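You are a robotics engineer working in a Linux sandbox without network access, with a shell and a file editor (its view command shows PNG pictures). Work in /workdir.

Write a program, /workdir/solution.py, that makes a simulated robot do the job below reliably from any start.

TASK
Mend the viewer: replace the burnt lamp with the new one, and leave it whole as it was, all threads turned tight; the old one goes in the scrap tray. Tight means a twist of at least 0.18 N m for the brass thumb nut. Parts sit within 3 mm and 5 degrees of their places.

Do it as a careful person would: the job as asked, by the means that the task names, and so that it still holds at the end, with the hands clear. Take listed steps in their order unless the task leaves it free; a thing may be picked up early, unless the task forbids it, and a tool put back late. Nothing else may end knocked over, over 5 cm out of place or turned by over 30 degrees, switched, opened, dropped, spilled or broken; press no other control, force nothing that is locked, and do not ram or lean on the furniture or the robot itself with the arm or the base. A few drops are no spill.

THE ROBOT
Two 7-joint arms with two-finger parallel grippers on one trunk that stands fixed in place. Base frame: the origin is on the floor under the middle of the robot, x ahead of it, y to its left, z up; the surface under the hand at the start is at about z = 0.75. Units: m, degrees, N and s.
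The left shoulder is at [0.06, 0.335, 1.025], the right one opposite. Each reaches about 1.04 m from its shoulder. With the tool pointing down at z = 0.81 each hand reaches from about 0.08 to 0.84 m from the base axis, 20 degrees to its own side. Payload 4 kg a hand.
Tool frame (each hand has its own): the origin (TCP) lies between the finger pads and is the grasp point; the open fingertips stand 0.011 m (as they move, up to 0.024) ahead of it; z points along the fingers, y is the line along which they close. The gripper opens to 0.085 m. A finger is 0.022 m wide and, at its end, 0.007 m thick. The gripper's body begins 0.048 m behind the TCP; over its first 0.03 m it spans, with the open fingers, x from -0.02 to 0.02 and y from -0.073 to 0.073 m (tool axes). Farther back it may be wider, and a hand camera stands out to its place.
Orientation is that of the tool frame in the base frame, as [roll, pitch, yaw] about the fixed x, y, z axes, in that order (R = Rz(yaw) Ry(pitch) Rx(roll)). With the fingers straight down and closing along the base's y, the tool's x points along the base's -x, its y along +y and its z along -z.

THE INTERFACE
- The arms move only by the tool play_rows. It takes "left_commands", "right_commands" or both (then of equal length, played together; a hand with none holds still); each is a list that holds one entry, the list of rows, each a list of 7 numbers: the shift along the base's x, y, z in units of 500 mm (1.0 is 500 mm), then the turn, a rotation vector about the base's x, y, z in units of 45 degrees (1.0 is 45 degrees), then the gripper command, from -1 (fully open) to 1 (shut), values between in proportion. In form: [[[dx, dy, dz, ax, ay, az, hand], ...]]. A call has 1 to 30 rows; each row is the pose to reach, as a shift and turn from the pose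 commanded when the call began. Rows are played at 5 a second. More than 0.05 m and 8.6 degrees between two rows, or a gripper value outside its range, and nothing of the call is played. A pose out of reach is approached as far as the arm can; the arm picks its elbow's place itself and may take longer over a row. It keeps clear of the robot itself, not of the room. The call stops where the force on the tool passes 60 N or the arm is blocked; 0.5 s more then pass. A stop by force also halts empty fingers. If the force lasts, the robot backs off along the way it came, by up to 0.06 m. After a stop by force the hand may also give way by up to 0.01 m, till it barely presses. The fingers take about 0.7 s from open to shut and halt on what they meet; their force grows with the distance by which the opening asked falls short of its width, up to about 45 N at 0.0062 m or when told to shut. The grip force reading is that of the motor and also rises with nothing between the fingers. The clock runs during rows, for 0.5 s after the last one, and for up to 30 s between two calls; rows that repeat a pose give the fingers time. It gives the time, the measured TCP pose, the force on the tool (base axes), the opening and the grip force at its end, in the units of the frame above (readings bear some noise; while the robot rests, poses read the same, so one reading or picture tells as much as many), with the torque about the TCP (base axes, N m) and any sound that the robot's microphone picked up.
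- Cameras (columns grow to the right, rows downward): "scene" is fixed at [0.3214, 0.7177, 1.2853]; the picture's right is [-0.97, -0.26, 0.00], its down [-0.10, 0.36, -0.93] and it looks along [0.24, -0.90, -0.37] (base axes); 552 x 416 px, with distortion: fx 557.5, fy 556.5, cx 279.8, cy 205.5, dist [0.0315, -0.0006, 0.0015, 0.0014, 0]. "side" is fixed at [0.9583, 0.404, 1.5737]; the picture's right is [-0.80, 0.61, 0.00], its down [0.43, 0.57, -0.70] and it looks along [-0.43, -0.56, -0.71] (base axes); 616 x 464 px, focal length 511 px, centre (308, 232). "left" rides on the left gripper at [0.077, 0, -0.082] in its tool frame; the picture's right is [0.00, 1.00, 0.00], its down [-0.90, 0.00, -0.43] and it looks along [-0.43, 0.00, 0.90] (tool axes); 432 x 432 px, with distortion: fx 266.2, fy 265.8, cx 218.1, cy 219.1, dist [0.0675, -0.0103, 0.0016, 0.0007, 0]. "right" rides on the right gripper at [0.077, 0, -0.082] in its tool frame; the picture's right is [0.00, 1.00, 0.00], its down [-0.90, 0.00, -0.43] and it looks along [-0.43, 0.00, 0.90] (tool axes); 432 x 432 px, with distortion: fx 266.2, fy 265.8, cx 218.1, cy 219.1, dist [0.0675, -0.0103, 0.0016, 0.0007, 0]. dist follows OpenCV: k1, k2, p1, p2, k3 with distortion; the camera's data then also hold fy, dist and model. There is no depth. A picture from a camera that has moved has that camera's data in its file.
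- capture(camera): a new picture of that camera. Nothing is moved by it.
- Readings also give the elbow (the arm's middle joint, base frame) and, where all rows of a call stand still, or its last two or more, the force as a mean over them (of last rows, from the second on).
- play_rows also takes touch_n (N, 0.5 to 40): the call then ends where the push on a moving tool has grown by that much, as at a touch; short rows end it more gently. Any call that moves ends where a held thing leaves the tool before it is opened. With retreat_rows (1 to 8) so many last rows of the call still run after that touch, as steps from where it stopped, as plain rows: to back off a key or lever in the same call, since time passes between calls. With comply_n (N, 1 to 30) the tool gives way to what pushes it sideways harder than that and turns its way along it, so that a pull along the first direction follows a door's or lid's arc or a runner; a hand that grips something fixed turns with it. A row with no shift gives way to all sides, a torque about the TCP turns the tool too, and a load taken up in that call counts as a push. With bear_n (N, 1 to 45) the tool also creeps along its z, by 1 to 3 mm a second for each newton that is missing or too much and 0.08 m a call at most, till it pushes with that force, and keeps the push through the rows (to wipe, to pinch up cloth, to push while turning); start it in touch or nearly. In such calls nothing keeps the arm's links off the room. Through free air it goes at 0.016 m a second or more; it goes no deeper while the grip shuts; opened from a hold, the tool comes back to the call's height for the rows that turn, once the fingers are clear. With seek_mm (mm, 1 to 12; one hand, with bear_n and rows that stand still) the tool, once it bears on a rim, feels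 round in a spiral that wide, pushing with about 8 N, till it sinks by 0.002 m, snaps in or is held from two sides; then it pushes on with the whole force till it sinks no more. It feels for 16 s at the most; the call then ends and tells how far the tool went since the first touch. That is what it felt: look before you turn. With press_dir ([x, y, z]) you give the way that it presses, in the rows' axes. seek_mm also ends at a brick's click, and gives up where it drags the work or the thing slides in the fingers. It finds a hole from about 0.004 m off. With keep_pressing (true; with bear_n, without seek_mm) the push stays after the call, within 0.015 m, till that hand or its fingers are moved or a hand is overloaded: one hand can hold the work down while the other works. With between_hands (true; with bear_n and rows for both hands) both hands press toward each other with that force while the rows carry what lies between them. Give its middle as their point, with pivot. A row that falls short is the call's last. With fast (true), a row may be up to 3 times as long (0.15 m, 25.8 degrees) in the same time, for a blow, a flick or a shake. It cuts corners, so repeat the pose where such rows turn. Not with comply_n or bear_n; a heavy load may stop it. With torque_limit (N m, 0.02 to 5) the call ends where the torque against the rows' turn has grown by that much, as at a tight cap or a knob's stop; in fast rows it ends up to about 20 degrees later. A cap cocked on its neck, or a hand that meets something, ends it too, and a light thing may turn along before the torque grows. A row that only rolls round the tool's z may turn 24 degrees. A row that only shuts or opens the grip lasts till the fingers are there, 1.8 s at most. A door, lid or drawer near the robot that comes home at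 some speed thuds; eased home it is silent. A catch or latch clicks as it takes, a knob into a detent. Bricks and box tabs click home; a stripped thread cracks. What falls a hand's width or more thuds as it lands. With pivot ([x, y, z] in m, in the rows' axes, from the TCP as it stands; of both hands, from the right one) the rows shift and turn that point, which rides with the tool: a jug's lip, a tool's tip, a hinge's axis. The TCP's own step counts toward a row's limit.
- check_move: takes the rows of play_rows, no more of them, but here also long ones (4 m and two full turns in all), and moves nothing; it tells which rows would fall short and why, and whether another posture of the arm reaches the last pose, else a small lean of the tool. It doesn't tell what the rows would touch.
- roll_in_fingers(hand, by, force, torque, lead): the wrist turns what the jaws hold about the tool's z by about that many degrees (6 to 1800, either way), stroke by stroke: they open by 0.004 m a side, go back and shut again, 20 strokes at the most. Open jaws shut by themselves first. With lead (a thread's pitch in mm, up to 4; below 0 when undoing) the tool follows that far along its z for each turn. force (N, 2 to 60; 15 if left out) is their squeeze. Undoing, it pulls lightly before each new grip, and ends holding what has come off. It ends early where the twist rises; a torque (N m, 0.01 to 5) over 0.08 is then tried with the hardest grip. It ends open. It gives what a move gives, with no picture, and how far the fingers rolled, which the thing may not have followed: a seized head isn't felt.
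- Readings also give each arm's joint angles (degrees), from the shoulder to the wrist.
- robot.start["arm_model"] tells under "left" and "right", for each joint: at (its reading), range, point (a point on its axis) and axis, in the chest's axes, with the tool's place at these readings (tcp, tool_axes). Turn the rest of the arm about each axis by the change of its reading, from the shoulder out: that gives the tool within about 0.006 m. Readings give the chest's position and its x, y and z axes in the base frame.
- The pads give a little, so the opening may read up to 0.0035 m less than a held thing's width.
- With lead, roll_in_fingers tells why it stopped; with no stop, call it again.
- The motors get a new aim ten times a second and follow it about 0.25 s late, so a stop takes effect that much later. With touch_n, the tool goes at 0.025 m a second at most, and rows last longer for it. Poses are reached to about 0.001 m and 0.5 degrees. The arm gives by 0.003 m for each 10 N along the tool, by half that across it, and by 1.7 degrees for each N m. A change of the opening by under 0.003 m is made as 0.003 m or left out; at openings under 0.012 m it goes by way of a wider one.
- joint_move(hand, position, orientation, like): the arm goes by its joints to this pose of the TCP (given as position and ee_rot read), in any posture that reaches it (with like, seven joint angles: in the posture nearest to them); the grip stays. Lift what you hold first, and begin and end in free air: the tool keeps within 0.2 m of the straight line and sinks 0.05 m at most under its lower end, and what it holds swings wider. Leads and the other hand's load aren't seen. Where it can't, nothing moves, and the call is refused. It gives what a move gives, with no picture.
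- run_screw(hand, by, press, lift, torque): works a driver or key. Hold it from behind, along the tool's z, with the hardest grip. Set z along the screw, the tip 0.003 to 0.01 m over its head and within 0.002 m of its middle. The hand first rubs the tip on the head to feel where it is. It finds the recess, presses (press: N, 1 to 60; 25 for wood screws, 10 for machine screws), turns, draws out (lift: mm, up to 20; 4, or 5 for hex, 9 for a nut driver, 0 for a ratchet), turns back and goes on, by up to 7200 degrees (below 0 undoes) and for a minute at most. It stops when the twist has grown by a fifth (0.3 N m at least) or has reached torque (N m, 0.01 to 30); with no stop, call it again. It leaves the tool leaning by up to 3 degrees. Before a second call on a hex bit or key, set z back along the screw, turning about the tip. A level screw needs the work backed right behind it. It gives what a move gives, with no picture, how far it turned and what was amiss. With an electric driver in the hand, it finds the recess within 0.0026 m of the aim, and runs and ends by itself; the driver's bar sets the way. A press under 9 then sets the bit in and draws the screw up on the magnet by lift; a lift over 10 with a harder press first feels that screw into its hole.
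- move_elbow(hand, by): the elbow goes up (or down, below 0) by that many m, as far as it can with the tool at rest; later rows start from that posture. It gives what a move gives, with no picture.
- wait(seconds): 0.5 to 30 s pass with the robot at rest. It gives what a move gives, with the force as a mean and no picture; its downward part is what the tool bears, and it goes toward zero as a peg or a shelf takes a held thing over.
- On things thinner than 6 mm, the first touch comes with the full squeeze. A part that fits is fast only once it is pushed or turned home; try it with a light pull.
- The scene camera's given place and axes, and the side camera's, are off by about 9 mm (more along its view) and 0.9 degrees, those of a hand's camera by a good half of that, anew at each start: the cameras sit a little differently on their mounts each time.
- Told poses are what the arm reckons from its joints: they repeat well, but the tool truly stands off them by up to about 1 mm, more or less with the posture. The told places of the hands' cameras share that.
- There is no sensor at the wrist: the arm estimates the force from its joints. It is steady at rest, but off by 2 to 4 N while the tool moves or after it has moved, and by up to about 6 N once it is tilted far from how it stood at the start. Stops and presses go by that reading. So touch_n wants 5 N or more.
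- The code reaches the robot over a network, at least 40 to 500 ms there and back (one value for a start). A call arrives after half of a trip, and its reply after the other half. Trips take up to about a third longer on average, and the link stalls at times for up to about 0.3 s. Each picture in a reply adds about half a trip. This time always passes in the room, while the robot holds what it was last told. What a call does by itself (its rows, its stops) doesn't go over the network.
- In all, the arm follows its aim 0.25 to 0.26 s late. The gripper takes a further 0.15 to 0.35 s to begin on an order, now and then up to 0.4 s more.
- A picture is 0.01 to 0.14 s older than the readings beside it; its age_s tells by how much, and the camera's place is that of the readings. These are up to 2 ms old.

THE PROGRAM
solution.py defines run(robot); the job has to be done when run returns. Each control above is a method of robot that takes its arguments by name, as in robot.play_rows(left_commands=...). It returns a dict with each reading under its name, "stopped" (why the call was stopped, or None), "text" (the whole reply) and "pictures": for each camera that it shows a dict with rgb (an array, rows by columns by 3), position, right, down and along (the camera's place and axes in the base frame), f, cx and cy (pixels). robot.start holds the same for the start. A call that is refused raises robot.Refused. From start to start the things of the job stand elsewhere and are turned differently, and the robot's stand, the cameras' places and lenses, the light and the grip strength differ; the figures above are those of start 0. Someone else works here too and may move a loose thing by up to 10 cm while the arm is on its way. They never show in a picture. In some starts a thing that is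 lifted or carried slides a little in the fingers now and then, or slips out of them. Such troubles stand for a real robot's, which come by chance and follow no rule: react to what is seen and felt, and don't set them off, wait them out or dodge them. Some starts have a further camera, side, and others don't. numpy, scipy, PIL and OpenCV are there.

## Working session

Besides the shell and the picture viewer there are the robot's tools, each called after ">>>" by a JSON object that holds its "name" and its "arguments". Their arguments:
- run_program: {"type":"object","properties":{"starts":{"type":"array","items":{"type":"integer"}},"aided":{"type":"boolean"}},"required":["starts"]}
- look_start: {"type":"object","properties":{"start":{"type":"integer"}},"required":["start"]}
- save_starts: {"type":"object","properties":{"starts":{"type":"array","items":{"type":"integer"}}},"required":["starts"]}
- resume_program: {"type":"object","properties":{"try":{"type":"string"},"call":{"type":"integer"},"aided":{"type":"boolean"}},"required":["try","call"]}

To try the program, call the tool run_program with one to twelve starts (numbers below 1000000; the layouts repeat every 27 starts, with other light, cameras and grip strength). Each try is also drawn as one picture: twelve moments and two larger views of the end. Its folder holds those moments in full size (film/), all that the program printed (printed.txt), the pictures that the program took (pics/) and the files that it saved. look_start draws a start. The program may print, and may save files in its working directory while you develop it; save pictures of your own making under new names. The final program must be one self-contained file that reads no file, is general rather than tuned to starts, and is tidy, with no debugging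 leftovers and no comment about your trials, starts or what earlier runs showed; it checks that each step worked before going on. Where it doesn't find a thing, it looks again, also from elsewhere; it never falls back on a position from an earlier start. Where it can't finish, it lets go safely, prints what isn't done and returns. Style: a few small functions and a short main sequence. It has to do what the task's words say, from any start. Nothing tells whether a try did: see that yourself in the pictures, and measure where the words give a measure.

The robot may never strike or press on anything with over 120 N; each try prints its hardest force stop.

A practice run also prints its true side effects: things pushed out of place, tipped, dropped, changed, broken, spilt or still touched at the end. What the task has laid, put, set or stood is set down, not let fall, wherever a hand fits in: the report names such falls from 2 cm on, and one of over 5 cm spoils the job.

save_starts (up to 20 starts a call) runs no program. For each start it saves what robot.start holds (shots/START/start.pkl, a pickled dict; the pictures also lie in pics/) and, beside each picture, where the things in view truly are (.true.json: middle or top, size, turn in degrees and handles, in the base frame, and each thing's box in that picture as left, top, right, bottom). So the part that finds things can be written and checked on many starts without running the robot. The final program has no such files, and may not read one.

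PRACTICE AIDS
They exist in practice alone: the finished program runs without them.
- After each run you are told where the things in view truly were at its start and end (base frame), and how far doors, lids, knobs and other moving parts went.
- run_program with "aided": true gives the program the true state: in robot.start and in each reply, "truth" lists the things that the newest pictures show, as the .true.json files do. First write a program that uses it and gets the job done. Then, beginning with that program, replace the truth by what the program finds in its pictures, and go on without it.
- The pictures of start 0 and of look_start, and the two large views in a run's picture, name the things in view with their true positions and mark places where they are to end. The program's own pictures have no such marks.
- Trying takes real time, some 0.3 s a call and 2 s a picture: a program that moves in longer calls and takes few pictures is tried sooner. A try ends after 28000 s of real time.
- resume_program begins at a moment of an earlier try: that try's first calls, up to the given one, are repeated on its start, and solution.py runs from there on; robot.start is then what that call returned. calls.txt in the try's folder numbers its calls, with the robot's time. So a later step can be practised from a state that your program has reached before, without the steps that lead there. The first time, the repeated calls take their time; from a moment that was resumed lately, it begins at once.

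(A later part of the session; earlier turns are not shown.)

View /workdir/v/a.png

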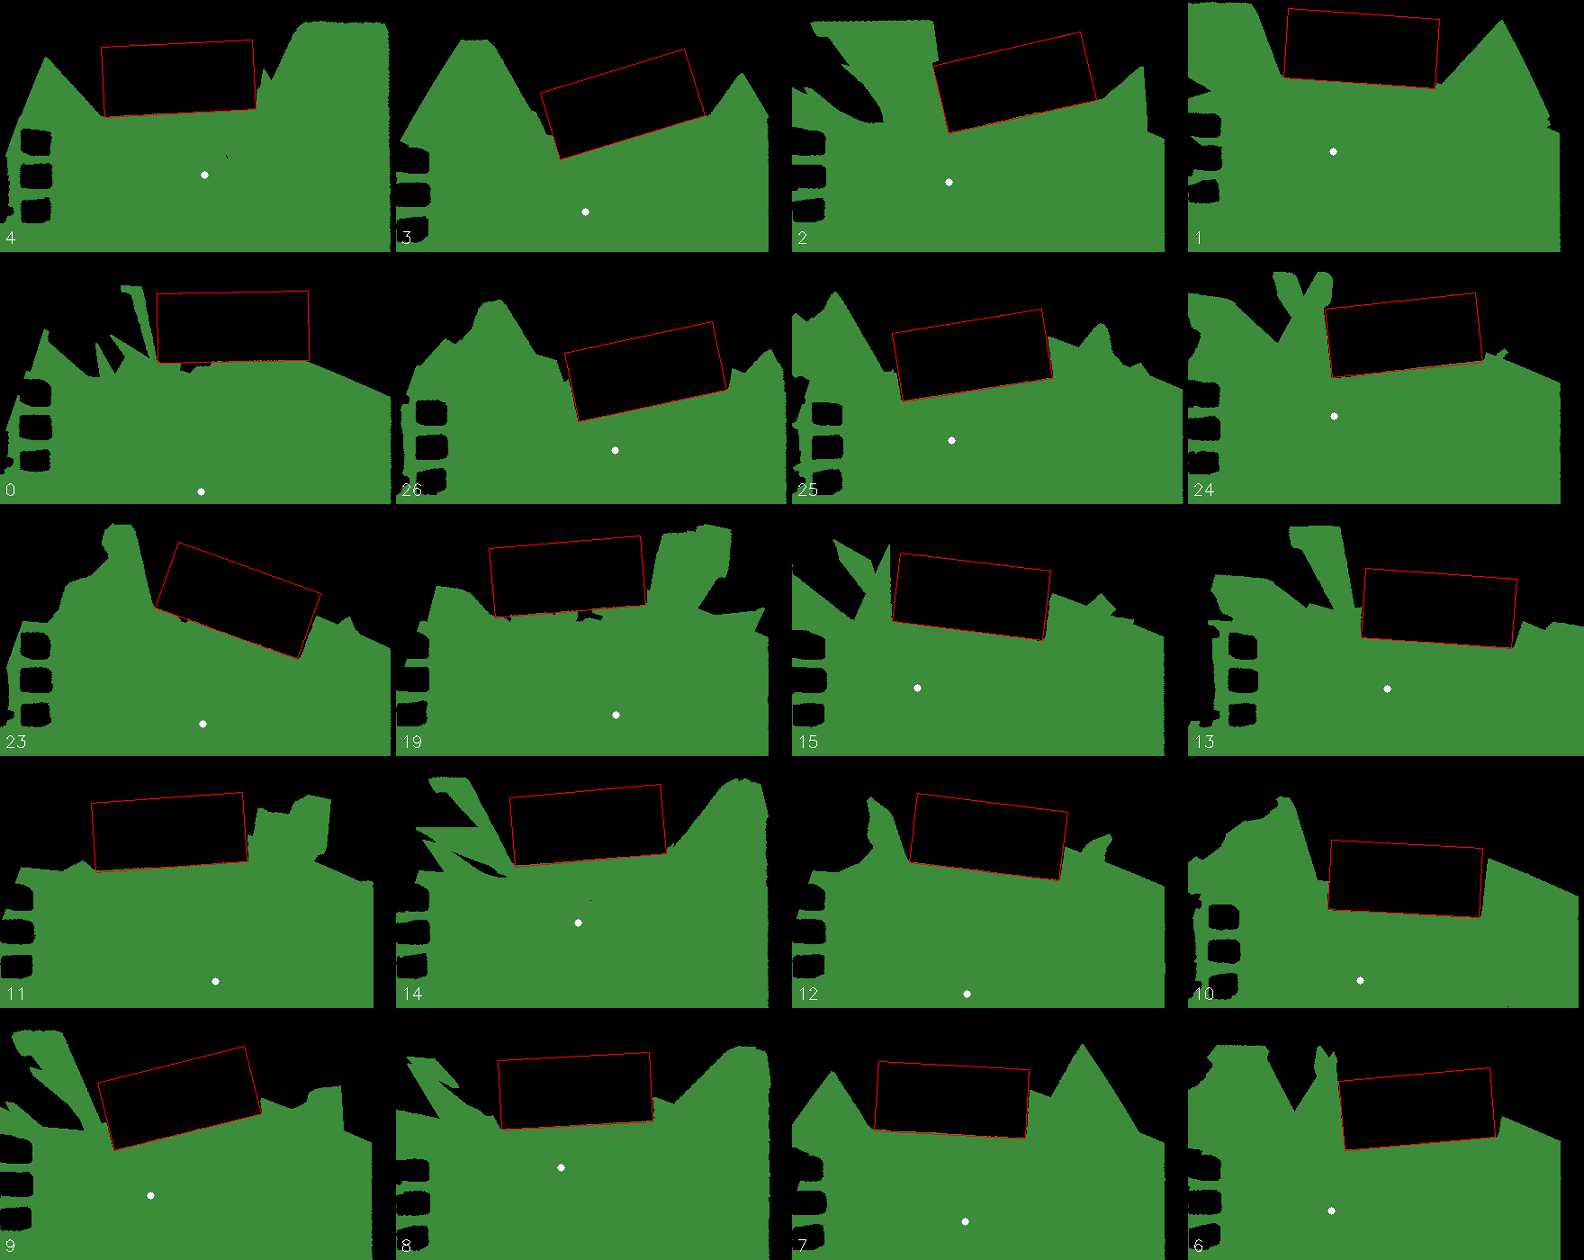

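```bash
cd /workdir && cat src/d_bench.py && cat t40.py
```

```text
# ---------------------------------------------------------------- the bench

CELL, CORNER, CELLS = 0.0025, np.array([0.0, -0.65]), (480, 520)
GRID = np.stack([*(CORNER[:, None, None] + CELL * np.indices(CELLS)), np.full(CELLS, TABLE)], axis=-1)
LEVEL = (0.004, 0.004, 0, 0, 0, 0.04)
LOOSE = (0.004, 0.004, 0.002, 0.08, 0.08, 0.08)
SNUG = (0.001, 0.001, 0.001, 0.02, 0.02, 0.02)
SURE, GOOD = 0.3, 0.48    # how well a thing must fit where it is expected, and where it is sought


def cells(points):
    index = np.clip((points[..., :2] - CORNER) / CELL + 0.5, 0, np.subtract(CELLS, 1)).astype(int)
    return index[..., 0], index[..., 1]


def grown(heights, margin):
    width = 2 * int(round(margin / CELL)) + 1
    return cv2.dilate(heights, cv2.getStructuringElement(cv2.MORPH_ELLIPSE, (width, width)))


def tops(things):
    """How high the things reach in each cell; 0 where there is none."""
    heights = np.zeros(CELLS, np.float32)
    for thing in things:
        for solid in thing.solids:
            corners = np.vstack([solid.corners + solid.middle + z * UP for z in (solid.low, solid.high)])
            corners = carry(thing.pose, corners)
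            outline = cv2.convexHull(np.column_stack(cells(corners)[::-1]).astype(np.int32))
            heights = np.maximum(heights, cv2.fillConvexPoly(0 * heights, outline, float(corners[:, 2].max())))
    return heights


def headroom(points, heights):
    return np.min(points[:, 2] - heights[cells(points)])


class Bench:
    """What is known of the things on the table and of the free mat between them."""

    def __init__(self):
        self.base, self.tray, self.new_lamp = Thing('base'), Tray('tray'), Thing('new lamp', (0, 0, 0.022))
        self.burnt_lamp, self.diffuser = Thing('burnt lamp', (0, 0, 0.022)), Thing('diffuser', (0, 0, 0.022))
        self.plate, self.bridge = Thing('plate', (0, 0, 0.058)), Thing('bridge', (0, 0, 0.12))
        self.sleeves = [Thing('sleeve', (x, 0, 0.07)) for x in ENDS]
        self.nuts = [Thing('nut', (x, 0, NUT_DOWN)) for x in ENDS]
        self.stack = [self.diffuser, self.plate, *self.sleeves, self.bridge, *self.nuts]
        self.parts = [self.new_lamp, self.burnt_lamp, *self.stack]
        self.new_lamp.seated = False
        self.mount, self.free = np.eye(4), np.zeros(CELLS, bool)
        x, y = GRID[..., 0], GRID[..., 1]
        self.in_reach = (abs(x - 0.54) < 0.34) & (RIGHT_EDGE < y) & (y < 0.5) & (2 * x + y > 0.25)
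        self.in_reach &= apart(GRID, RIGHT_HAND) > 0.17

    def things(self, *without):
        known = [thing for thing in (self.base, self.tray, *self.parts) if thing.pose is not None]
        return [thing for thing in known if thing not in without]

    def scene(self, thing):
        """What moves together with the thing, and the rest."""
        viewer = [self.base] + [part for part in self.parts if part.seated]
        group = viewer if thing in viewer else [thing]
        return group, [other for other in self.things(*group) if not other.lost]

    def put(self, thing, pose):
        thing.pose = pose
        for part in self.parts:
            if part.seated:
                part.pose = self.base.pose @ part.seat

    def seat_of(self, part):
        return self.base.pose @ part.seat

    def neighbours(self, part):
        """The loose parts that lie on it or close beside it."""
        near = grown(tops([part]), 0.02) > 0
        loose = [other for other in self.parts if other is not part and not other.seated]
        return [other for other in loose if near[cells(other.body())].any()]

    def has_arrived(self, part, goal):
        if goal in (SEAT, TIGHT):
            run_down = part.name != 'nut' or part.seat[2, 3] < NUT_DOWN + 0.0025
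            return part.seated and run_down and (goal == SEAT or part.tight)
        if part.seated or part.lost:
            return False
        if goal == TRAY:
            return np.all(abs(self.tray.own(part.waist())) < (0.045, 0.035, 0.03))
        clear = headroom(part.body(), grown(self.heights(part), 0.015)) > -0.004
        return clear and part.tilt() < 6 and part.place[2] < TABLE + 0.005

    def steps_left(self):
        """The parts and goals that are still open, in their order."""
        steps = [(part, ASIDE) for part in self.parts if part.buried]
        steps += [(part, ASIDE) for part in reversed(self.stack) if self.burnt_lamp.seated]
        steps += [(self.burnt_lamp, TRAY)]
        steps += [(part, SEAT) for part in [self.new_lamp, *self.stack]]
        steps += [(nut, TIGHT) for nut in reversed(self.nuts)]
        return [step for step in steps if not self.has_arrived(*step)]

    def note_free(self, pictures):
        """Mark as free what these pictures show of the mat, and the ground under known things."""
        for picture in pictures:
            mat = cv2.morphologyEx(picture.masks['mat'], cv2.MORPH_OPEN, np.ones((9, 9)))
            self.free |= sample(mat, picture.project(GRID)) > 0.9
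        regions = ndimage.label(self.free | (grown(tops(self.things()), 0.02) > 0))[0]
        self.free = regions == 1 + np.argmax(np.bincount(regions.ravel())[1:])

    def heights(self, *without):
        """The height map. Whatever is not free counts as a slope that rises from its outline."""
        inside = cv2.distanceTransform(np.uint8(~self.free), cv2.DIST_L2, 3) * CELL
        heights = np.maximum(TABLE + np.minimum(1.7 * inside, 0.2), tops(self.things(*without)))
        return heights if self.tray.pose is None else np.maximum(heights, self.tray.walls(GRID), dtype=np.float32)

    def calibrate(self, close, far):
        """Find the error of the camera's mount from pictures of the viewer that were taken all round."""
        (viewer, _), pose, seen = self.scene(self.base), self.base.pose, []
        for picture in close:
            self.put(self.base, pose)
            sweep([picture], viewer, [], 0.022, 0.002)
            refine([picture], viewer, [], (0.004, 0.004, 0.008, 0, 0, 0.03))
            seen.append(self.base.place - pose[:3, 3])
        effects = np.vstack([np.hstack([np.eye(3)[:, :2], -picture.camera[:3, :3]]) for picture in close])
        shifts = np.linalg.lstsq(effects, np.concatenate(seen), rcond=None)[0]
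        self.mount[:] = self.mount @ frame(shifts[2:])
        self.put(self.base, frame(at(shifts, 0)) @ pose)
        return refine(close + far, viewer, [], LEVEL, spans=(5, 3, 2, 2), mount_slack=[0.005] * 3 + [0.008] * 3)

    def patches(self, pictures, thing):
        """Places where the pictures show a patch of the thing's colour and size that is no known part."""
        others, grid = self.scene(thing)[1], GRID[::2, ::2].copy()
        grid[..., 2] = np.maximum(TABLE, cv2.medianBlur(tops(others)[::2, ::2].copy(), 5)) + thing.kind.size
        points, size, strength = grid.reshape(-1, 3), thing.kind.size / (2 * CELL), 0
        for picture in pictures:
            patch = sample(picture.masks[thing.kind.colour], picture.project(points))
            patch[patch > 0] *= picture.shows(points[patch > 0], others)
            core, halo = (ndimage.gaussian_filter(patch.reshape(grid.shape[:2]), share * size) for share in (0.6, 1.6))
            strength = np.maximum(strength, core - halo)
        loose = [other for other in others if other.seat is not None and (not other.seated or other.name == thing.name)]
        strength *= (self.in_reach & (grown(tops(loose), 0.005) == 0))[::2, ::2]
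        peaks = (strength == ndimage.maximum_filter(strength, 1 + int(3 * size))) & (strength > 0.08)
        return grid[peaks][np.argsort(-strength[peaks])[:6]] - thing.kind.size * UP

    def best_pose(self, pictures, thing, poses, radius, slack=LEVEL):
        """How well the thing fits near the best of these poses, and where."""
        (group, others), tried, fitted = self.scene(thing), [], []
        for pose in poses:
            self.put(thing, pose)
            fit = sweep(pictures, group, others, radius, 0.001 + 0.06 * radius)
            tried.append((0 if thing.overlaps(others) else fit, thing.pose))
        for _, pose in sorted(tried, key=lambda pair: -pair[0])[:4]:
            self.put(thing, pose)
            fit = refine(pictures, group, others, slack, frame(thing.waist()), spans=(6, 4, 2))
            fitted.append((0 if thing.overlaps(others) else fit * stands_out(pictures, thing), thing.pose))
        return max(fitted, key=lambda pair: pair[0])

    def guesses(self, pictures, thing, places):
        """For each place the level pose in which the thing fits best there, the likeliest first."""
        found, heights = [], grown(tops(self.scene(thing)[1]), thing.solids[0].a)
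        for place in places:
            supports = {TABLE}
            if thing.seat is not None:
                supports |= {round(place[2], 3), round(max(TABLE, float(heights[cells(place)])), 3)}
            poses = [thing.resting(place, rot, support) for support in supports for rot in thing.turns()]
            found.append(self.best_pose(pictures, thing, poses, 0.004 + thing.kind.size))
        return sorted(found, key=lambda pair: -pair[0])

    def try_leaning(self, pictures, part, level_fit):
        """Take a part as leaning on something if it fits clearly better so. Gives the fit."""
        level = best = 1.15 * level_fit, part.pose
        for angle in (0.4, 0.2) if level_fit < 0.7 else ():
            supports = {TABLE, round(part.body()[:, 2].min(), 3)}
            rots = [Rot.from_rotvec(angle * axis) * part.rot for axis in around(np.arange(8) * np.pi / 4)]
            poses = [part.resting(part.waist(), rot, support) for rot in [part.rot, *rots] for support in supports]
            best = max(best, self.best_pose(pictures, part, poses, 0.012, LOOSE), key=lambda pair: pair[0])
            part.pose = best[1]
        return level_fit if best is level else best[0]

    def right_way_up(self, pictures, part):
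        """Turn a part's pose end for end if the pictures show its pattern or collar at the other end."""
        pose, end = part.pose, PATTERNED_END.get(part.name)
        flipped = pose @ frame(part.length * UP, Rot.from_euler('x', np.pi))
        if end and pattern(pictures, part, end) < pattern(pictures, part, -end):
            part.pose = flipped
        elif part.name == 'nut' and part.tilt() < 45:
            fit, part.pose = agreement(pictures, *self.scene(part)), flipped
            if agreement(pictures, *self.scene(part)) < 0.85 * fit:
                part.pose = pose

    def try_seat(self, pictures, part, rival):
        """Take a part as seated unless it fits better in a rival pose. Gives that fit, or 0."""
        pose, fits = part.pose, []
        for z in np.arange(NUT_DOWN, NUT_UP + 1e-6, 0.001) if part.name == 'nut' else [part.seat[2, 3]]:
            part.pose = self.base.pose @ frame(at(part.seat[:3, 3], z))
            fits.append((refine(pictures, *self.scene(part), (0.0005, 0.0005, 0, 0, 0, 0), spans=(2,)), z))
        fit, z = max(fits)
        seat, distinct, part.pose = part.place, stands_out(pictures, part), pose
        alike = part.tilt() < 6 and np.linalg.norm(part.place - seat) < 0.01
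        if fit < SURE or fit * distinct < rival * (0.9 if alike else 1.05):
            return 0
        part.seat[2, 3], part.seated = z + 1e-6, True
        self.put(self.base, self.base.pose)
        return fit
from off import *
out=pickle.load(open('v/free.pkl','rb')); ims=[]; done=set()
for k,(free,l,things) in sorted(out.items(),reverse=True):
    key=int(k.split('start')[1])%27
    if key in done: continue
    done.add(key); free=np.unpackbits(free).reshape(CELLS).astype(bool)
    im=np.zeros(CELLS+(3,),np.uint8); im[free]=(60,140,60)
    c=carry(frame(l[:3],spin(l[3])),Solid(None,0,1,0.21,0.0965).corners); cv2.polylines(im,[np.column_stack(cells(c)[::-1]).astype(np.int32)],True,(0,0,255),1)
    p=things[0][0][:3,3]; cv2.circle(im,tuple(int(v) for v in cells(p)[::-1]),4,(255,255,255),-1)
    im=im[::-1,::-1][20:300,40:480].copy(); cv2.putText(im,str(key),(5,270),0,0.6,(255,255,255)); ims.append(im)
mont(ims[:20],'v/a.png',4,0.9)
```

```bash
cd /workdir && cat src/e_plan.py
```

```text
# ---------------------------------------------------------------- planning

SLACK = 0.014    # how much wider than a part the fingers open
LEANS = (0, 10, -10, 20, -20, 30, -30, -38, 42, 52)
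FINGERTIP = fingertip(0.0) * UP


class Grip(namedtuple('Grip', 'tip rot width lean')):
    """How a part sits in the fingers: its waist and its turn in the tool frame, its width
    between them, and the hand's lean for setting it down."""

    def pose(self, part):
        return frame(self.tip, self.rot) @ frame(-part.kind.waist * UP)

    def landed(self, yaw):
        """The part's turn when the hand sets it down at this yaw."""
        return tool_turn(yaw, self.lean) * self.rot


class Imprint:
    """The edges of a part as the camera saw them when it had just been gripped."""

    def __init__(self, picture, part, grip, others):
        points, across = picture.edges([part], others)
        pixels = picture.project(points)
        found, clear = picture.nearest_edges(pixels, across, 3)
        keep = clear > 0.6
        self.part, self.grip, self.points = part, grip, part.own(points[keep])
        self.across, self.offsets, self.down = across[keep], (found - pixels)[keep], -picture.hand.pose[2, :3]
        self.strength = np.clip(picture.contrast(found[keep], self.across), 0.03, 0.15)

    def grip_in(self, picture):
        """The grip that explains where these edges are now: the part may have sunk or tipped."""
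        tip, rot, width, lean = self.grip
        slides = np.array(list(product([0, *np.arange(0.0015, 0.015, 0.0005)], np.arange(-16, 17, 2))))
        grips = [Grip(tip + sunk * self.down, Rot.from_euler('y', -tipped, degrees=True) * rot, width, lean + tipped)
                 for sunk, tipped in slides]
        points = np.array([carry(picture.hand.pose @ grip.pose(self.part), self.points) for grip in grips])
        shown = np.minimum(1, picture.contrast(picture.project(points) + self.offsets, self.across) / self.strength)
        scores = shown.sum(axis=1) / (len(self.points) + 1) - abs(slides) @ (4, 0.012) - 0.05 * slides.any(axis=1)
        note('hold', self.part.name, len(self.points), 'zero %.2f best %.2f' % (scores[8], scores.max()), slides[np.argmax(scores)] * (1000, 1))  #D
        return grips[np.argmax(scores)]


def pad_point(width, lean, room):
    """The point of the pads that leaves their lowest corner this much room under it."""
    sin, cos = np.sin(np.radians(lean)), np.cos(np.radians(lean))
    inset = 0.011 * min(1, room / (0.011 * abs(sin) + 0.003 * cos))
    return np.array([np.sign(sin) * (inset - 0.011), 0, fingertip(width) - (room - inset * abs(sin)) / cos])


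def grip_on(part, yaw, lean, shift=0.0, depth=0.012):
    """The grip of a hand that stands so, shifted along its pads and at most this deep under the waist."""
    kind, rot = part.kind, tool_turn(yaw, lean).inv() * part.rot
    closing = rot.inv().apply((0, 1, 0))
    square = closing * ((1, 1, 0) if part.round and abs(closing[2]) < 0.7 else abs(closing) == abs(closing).max())
    rot = rot * Rot.from_rotvec(np.cross(square / np.linalg.norm(square), closing))
    room = min(depth, kind.room if part.tilt() < 45 else max(0.002, part.waist()[2] - part.body()[:, 2].min() - 0.0025))
    offset = tool_turn(0, lean).inv().apply((shift, 0, 0))
    if square[2]:
        offset += rot.apply((kind.waist - part.length / 2) * UP)
        return Grip(pad_point(part.length, lean, room) + offset, rot, part.length, 0.0 if part.round else lean)
    up = rot.apply(UP)
    leans = np.degrees(np.arctan2(up[0], -up[2])) + np.array([0, 90, -90, 180, -180])
    return Grip(pad_point(kind.width, lean, room) + offset, rot, kind.width, leans[abs(leans - 7) < 49][0])


def yaws_at(point, yaws=None):
    if yaws is None:
        return heading(point - SHOULDER) + np.arange(30, 331, 15)
    return [wound(yaw, point) for yaw in yaws]


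def grip_yaws(part):
    """The hand's yaws in which the pads close squarely on the part: across it or on its ends."""
    x, y, z = part.pose[:3, :3].T
    if part.round and abs(z[2]) > 0.98:
        return yaws_at(part.waist())
    ways = [np.cross(UP, z), z] if part.round else [x, y, z] if part.name == 'bridge' else [y, z]
    return yaws_at(part.waist(), [heading(way) + side for way in ways if abs(way[2]) < 0.6 for side in (90, 270)])


def nut_lean(nut, seat):
    """The hand stands upright over a nut, unless it is too far away for that."""
    tilt = tool_pose(at(seat[:3, 3], TABLE + NUT_UP + nut.kind.waist), 0, 0, PAD)[1]
    return 0.0 if tilt < 3 else 1.75 * tilt


@cache
def hand_hull(gap):
    return hull(fingers(gap) + HOUSING)


def cheapest(ways):
    """The way of least cost, which comes first in each; None if none will do."""
    return min((way for way in ways if way[0] < np.inf), key=lambda way: way[0], default=None)


class Planner:
    """Chooses how the hand stands when it takes a part and when it sets it down."""

    def __init__(self, bench, part, arm):
        self.bench, self.part, self.arm = bench, part, arm
        self.heights = bench.heights(part)
        self.maps = [grown(self.heights, margin) for margin in (0.0025, 0.0075, 0.015)]

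    def clearance(self, height):
        """For each cell the distance to whatever stands higher than this."""
        return cv2.distanceTransform(np.uint8(self.heights < TABLE + height), cv2.DIST_L2, 3) * CELL

    def snags(self, pose):
        """How often something has just gone wrong with the hand about like this."""
        points = hand_hull(0.0)[::20]
        return sum(np.linalg.norm(carry(pose - snag, points), axis=1).max() < 0.08 for snag in self.arm.snags)

    def cost(self, point, yaw, lean, grip, seated=False):
        """How awkward it is for the hand to stand so."""
        pose = tool_pose(point, yaw, lean, grip.tip)[0]
        points = carry(pose, hand_hull(grip.width + SLACK))
        tight = [headroom(points, heights) < 0.001 for heights in self.maps]
        lifted = at(point, TABLE + POST_TOP + self.part.kind.waist) if self.part.on_posts() else point
        tilt = tool_pose(lifted if seated else point + 0.02 * UP, yaw, lean, grip.tip)[1]
        if tight[0] or tilt > 11 or off_middle(yaw, point) > 156 or hemmed_in(pose):
            return np.inf
        return (3 * tight[1] + 0.7 * tight[2] + 2 * self.snags(pose) ** 2 + 0.4 * tilt ** 2 + abs(lean) / 15
                + (off_middle(yaw, point) / 140) ** 4 + abs(yaw - self.arm.yaw) / 500)

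    def taking(self, goal):
        """The cost, the yaw, the lean and the grip for taking the part to this goal; None if there is no way."""
        part, leans, shifts = self.part, LEANS, [0, 0.007, -0.007] + [0.045, -0.045] * (self.part.name == 'plate')
        if goal == SEAT and part.tilt() > 6:
            return None
        if part.name == 'nut' and (part.seated or goal == SEAT):
            leans = [nut_lean(part, self.bench.seat_of(part))]
        best = self.best_grip(goal, leans, [(0, 0.012)])
        if not part.seated and goal != SEAT and (not best or self.arm.snags[1:]):
            best = self.best_grip(goal, leans, list(product(shifts, (0.012, 0.004))))
        note('plan', part.name, goal, best and (best[:3], best[3].tip, best[3].width, best[3].lean))  #D
        return best

    def best_grip(self, goal, leans, variants):
        part, ways, best = self.part, [], None
        for yaw, lean, (shift, depth) in product(grip_yaws(part), leans, variants):
            grip = grip_on(part, yaw, lean, shift, depth)
            over = 0 if goal == TRAY else 1 - grip.landed(0).apply(UP)[2]
            cost = self.cost(part.waist(), yaw, lean, grip, part.seated) + abs(grip.lean) / 15
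            unusual = bool(shift) + (depth < 0.012) + (grip.width != part.kind.width)
            ways.append((cost + 25 * over + 2 * unusual, yaw, lean, grip))
        for cost, yaw, lean, grip in sorted(ways, key=lambda way: way[0]):
            if cost < (best[0] if best else np.inf):
                landing = self.landing(grip, goal) if goal in (SEAT, TRAY) else [0]
                best = cheapest(filter(None, [best, landing and (cost + landing[0], yaw, lean, grip)]))
        return best

    def resting(self, grip, place, yaw, support):
        """The held part's pose when it is set down there, or just above if the fingers reach lower."""
        pose = self.part.resting(place, grip.landed(yaw), support)
        depth = -tool_turn(0, grip.lean).apply(hand_hull(grip.width + SLACK) - grip.tip)[:, 2].min()
        return frame(max(0, support + 0.0015 + depth - self.part.waist(pose)[2]) * UP) @ pose

    def landing(self, grip, goal):
        """The cost, the part's pose and the hand's yaw for setting it down; None if there is no way."""
        part, seat, tray = self.part, self.bench.seat_of(self.part), self.bench.tray.place
        if goal == ASIDE:
            return cheapest(self.parkings(grip))
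        if goal == TRAY:
            ways = [(0, self.resting(grip, tray, yaw, TABLE + TRAY_FLOOR), yaw) for yaw in yaws_at(tray)]
        else:
            as_before = wound(heading(seat[:3, 0]) - heading(grip.landed(0).apply((1, 0, 0))), seat[:3, 3])
            others = yaws_at(seat[:3, 3]) if part.round else []
            ways = [(0, seat, as_before)] + [(2 * (part.name != 'nut'), seat, yaw) for yaw in others]
        return cheapest((extra + self.cost(part.waist(pose), yaw, grip.lean, grip, goal == SEAT), pose, yaw)
                        for extra, pose, yaw in ways)

    def standing_up(self, point, top, grip):
        """How awkward it is to stand up a part that lies there with its top toward this heading."""
        stands = (wound(top, point), 52), (wound(top + 180, point), -38)
        return min(20, *(self.cost(point, yaw, lean, grip) for yaw, lean in stands))

    def parkings(self, grip):
        """Ways to set the part on the free mat. One that lies over needs room to be stood up there."""
        part, low, tall = self.part, self.clearance(0.001), self.clearance(0.065)
        spots = GRID[::6, ::6][low[::6, ::6] > 0.03]
        spots = spots[(abs(apart(spots, SHOULDER) - 0.51) < 0.17) & (apart(spots, RIGHT_HAND) > 0.23)]
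        for yaw in range(0, 360, 30):
            pose = self.resting(grip, np.zeros(3), yaw, TABLE)
            under = cells(spots[:, None] + part.body(pose)[::3])
            room = low[under].min(axis=1)
            costs = (100 * np.maximum(0, 0.055 - room) + 30 * np.maximum(0, 0.09 - tall[under].min(axis=1))
                     + 20 * np.maximum(0, 0.38 - spots[:, 0]) + 6 * apart(spots, self.arm.point))
            order = [index for index in np.argsort(costs) if room[index] > 0.015]
            for index in order[:12] + order[12::15]:
                there = frame(at(spots[index], 0)) @ pose
                point = part.waist(there)
                cost = costs[index] + self.cost(point, wound(yaw, point), grip.lean, grip)
                if pose[2, 2] < 0.7:
                    cost += self.standing_up(point + 0.004 * UP, heading(pose[:3, 2]), grip._replace(tip=PAD))
                yield cost, there, wound(yaw, point)

    def shoves(self):
        """Ways to push the part into the open with shut fingers: the cost, start, end, yaw and lean."""
        body, own, low = self.part.body(), tops([self.part]), self.clearance(0.001)
        beside, resting = grown(own, 0.0175), min(0, headroom(body, self.heights))
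        offsets = np.array([0, 0.8, -0.8]) * self.part.solids[0].a
        for way, off in product(around(np.radians(np.arange(0, 360, 15))), offsets):
            line = body.mean(axis=0) + off * np.cross(UP, way) + np.arange(-0.12, 0.07, 0.005)[:, None] * way
            path = line[max(0, np.argmax(beside[cells(line)] > 0) - 1):][:13]
            if min(headroom(body + far * way, self.heights) for far in (0.015, 0.03, 0.045)) < resting - 0.004:
                continue
            for yaw, lean in product(yaws_at(path[0], heading(way) + np.arange(0, 360, 90)), (0, 25, -25)):
                poses = [tool_pose(point, yaw, lean, FINGERTIP)[0] for point in path[::3]]
                rise = 0.003 - min(headroom(carry(pose, hand_hull(0.0)), self.maps[0]) for pose in poses)
                start, end = path[[0, -1]] + rise * UP
                if own[cells(path)].max() > start[2] + 0.005 and off_middle(yaw, start) < 156:
                    cost = 2 * self.snags(tool_pose(end, yaw, lean, FINGERTIP)[0]) + 2 * bool(off) + abs(lean) / 25
                    yield cost + 20 * start[2] - 100 * low[cells(body + 0.04 * way)].mean(), start, end, yaw, lean
```

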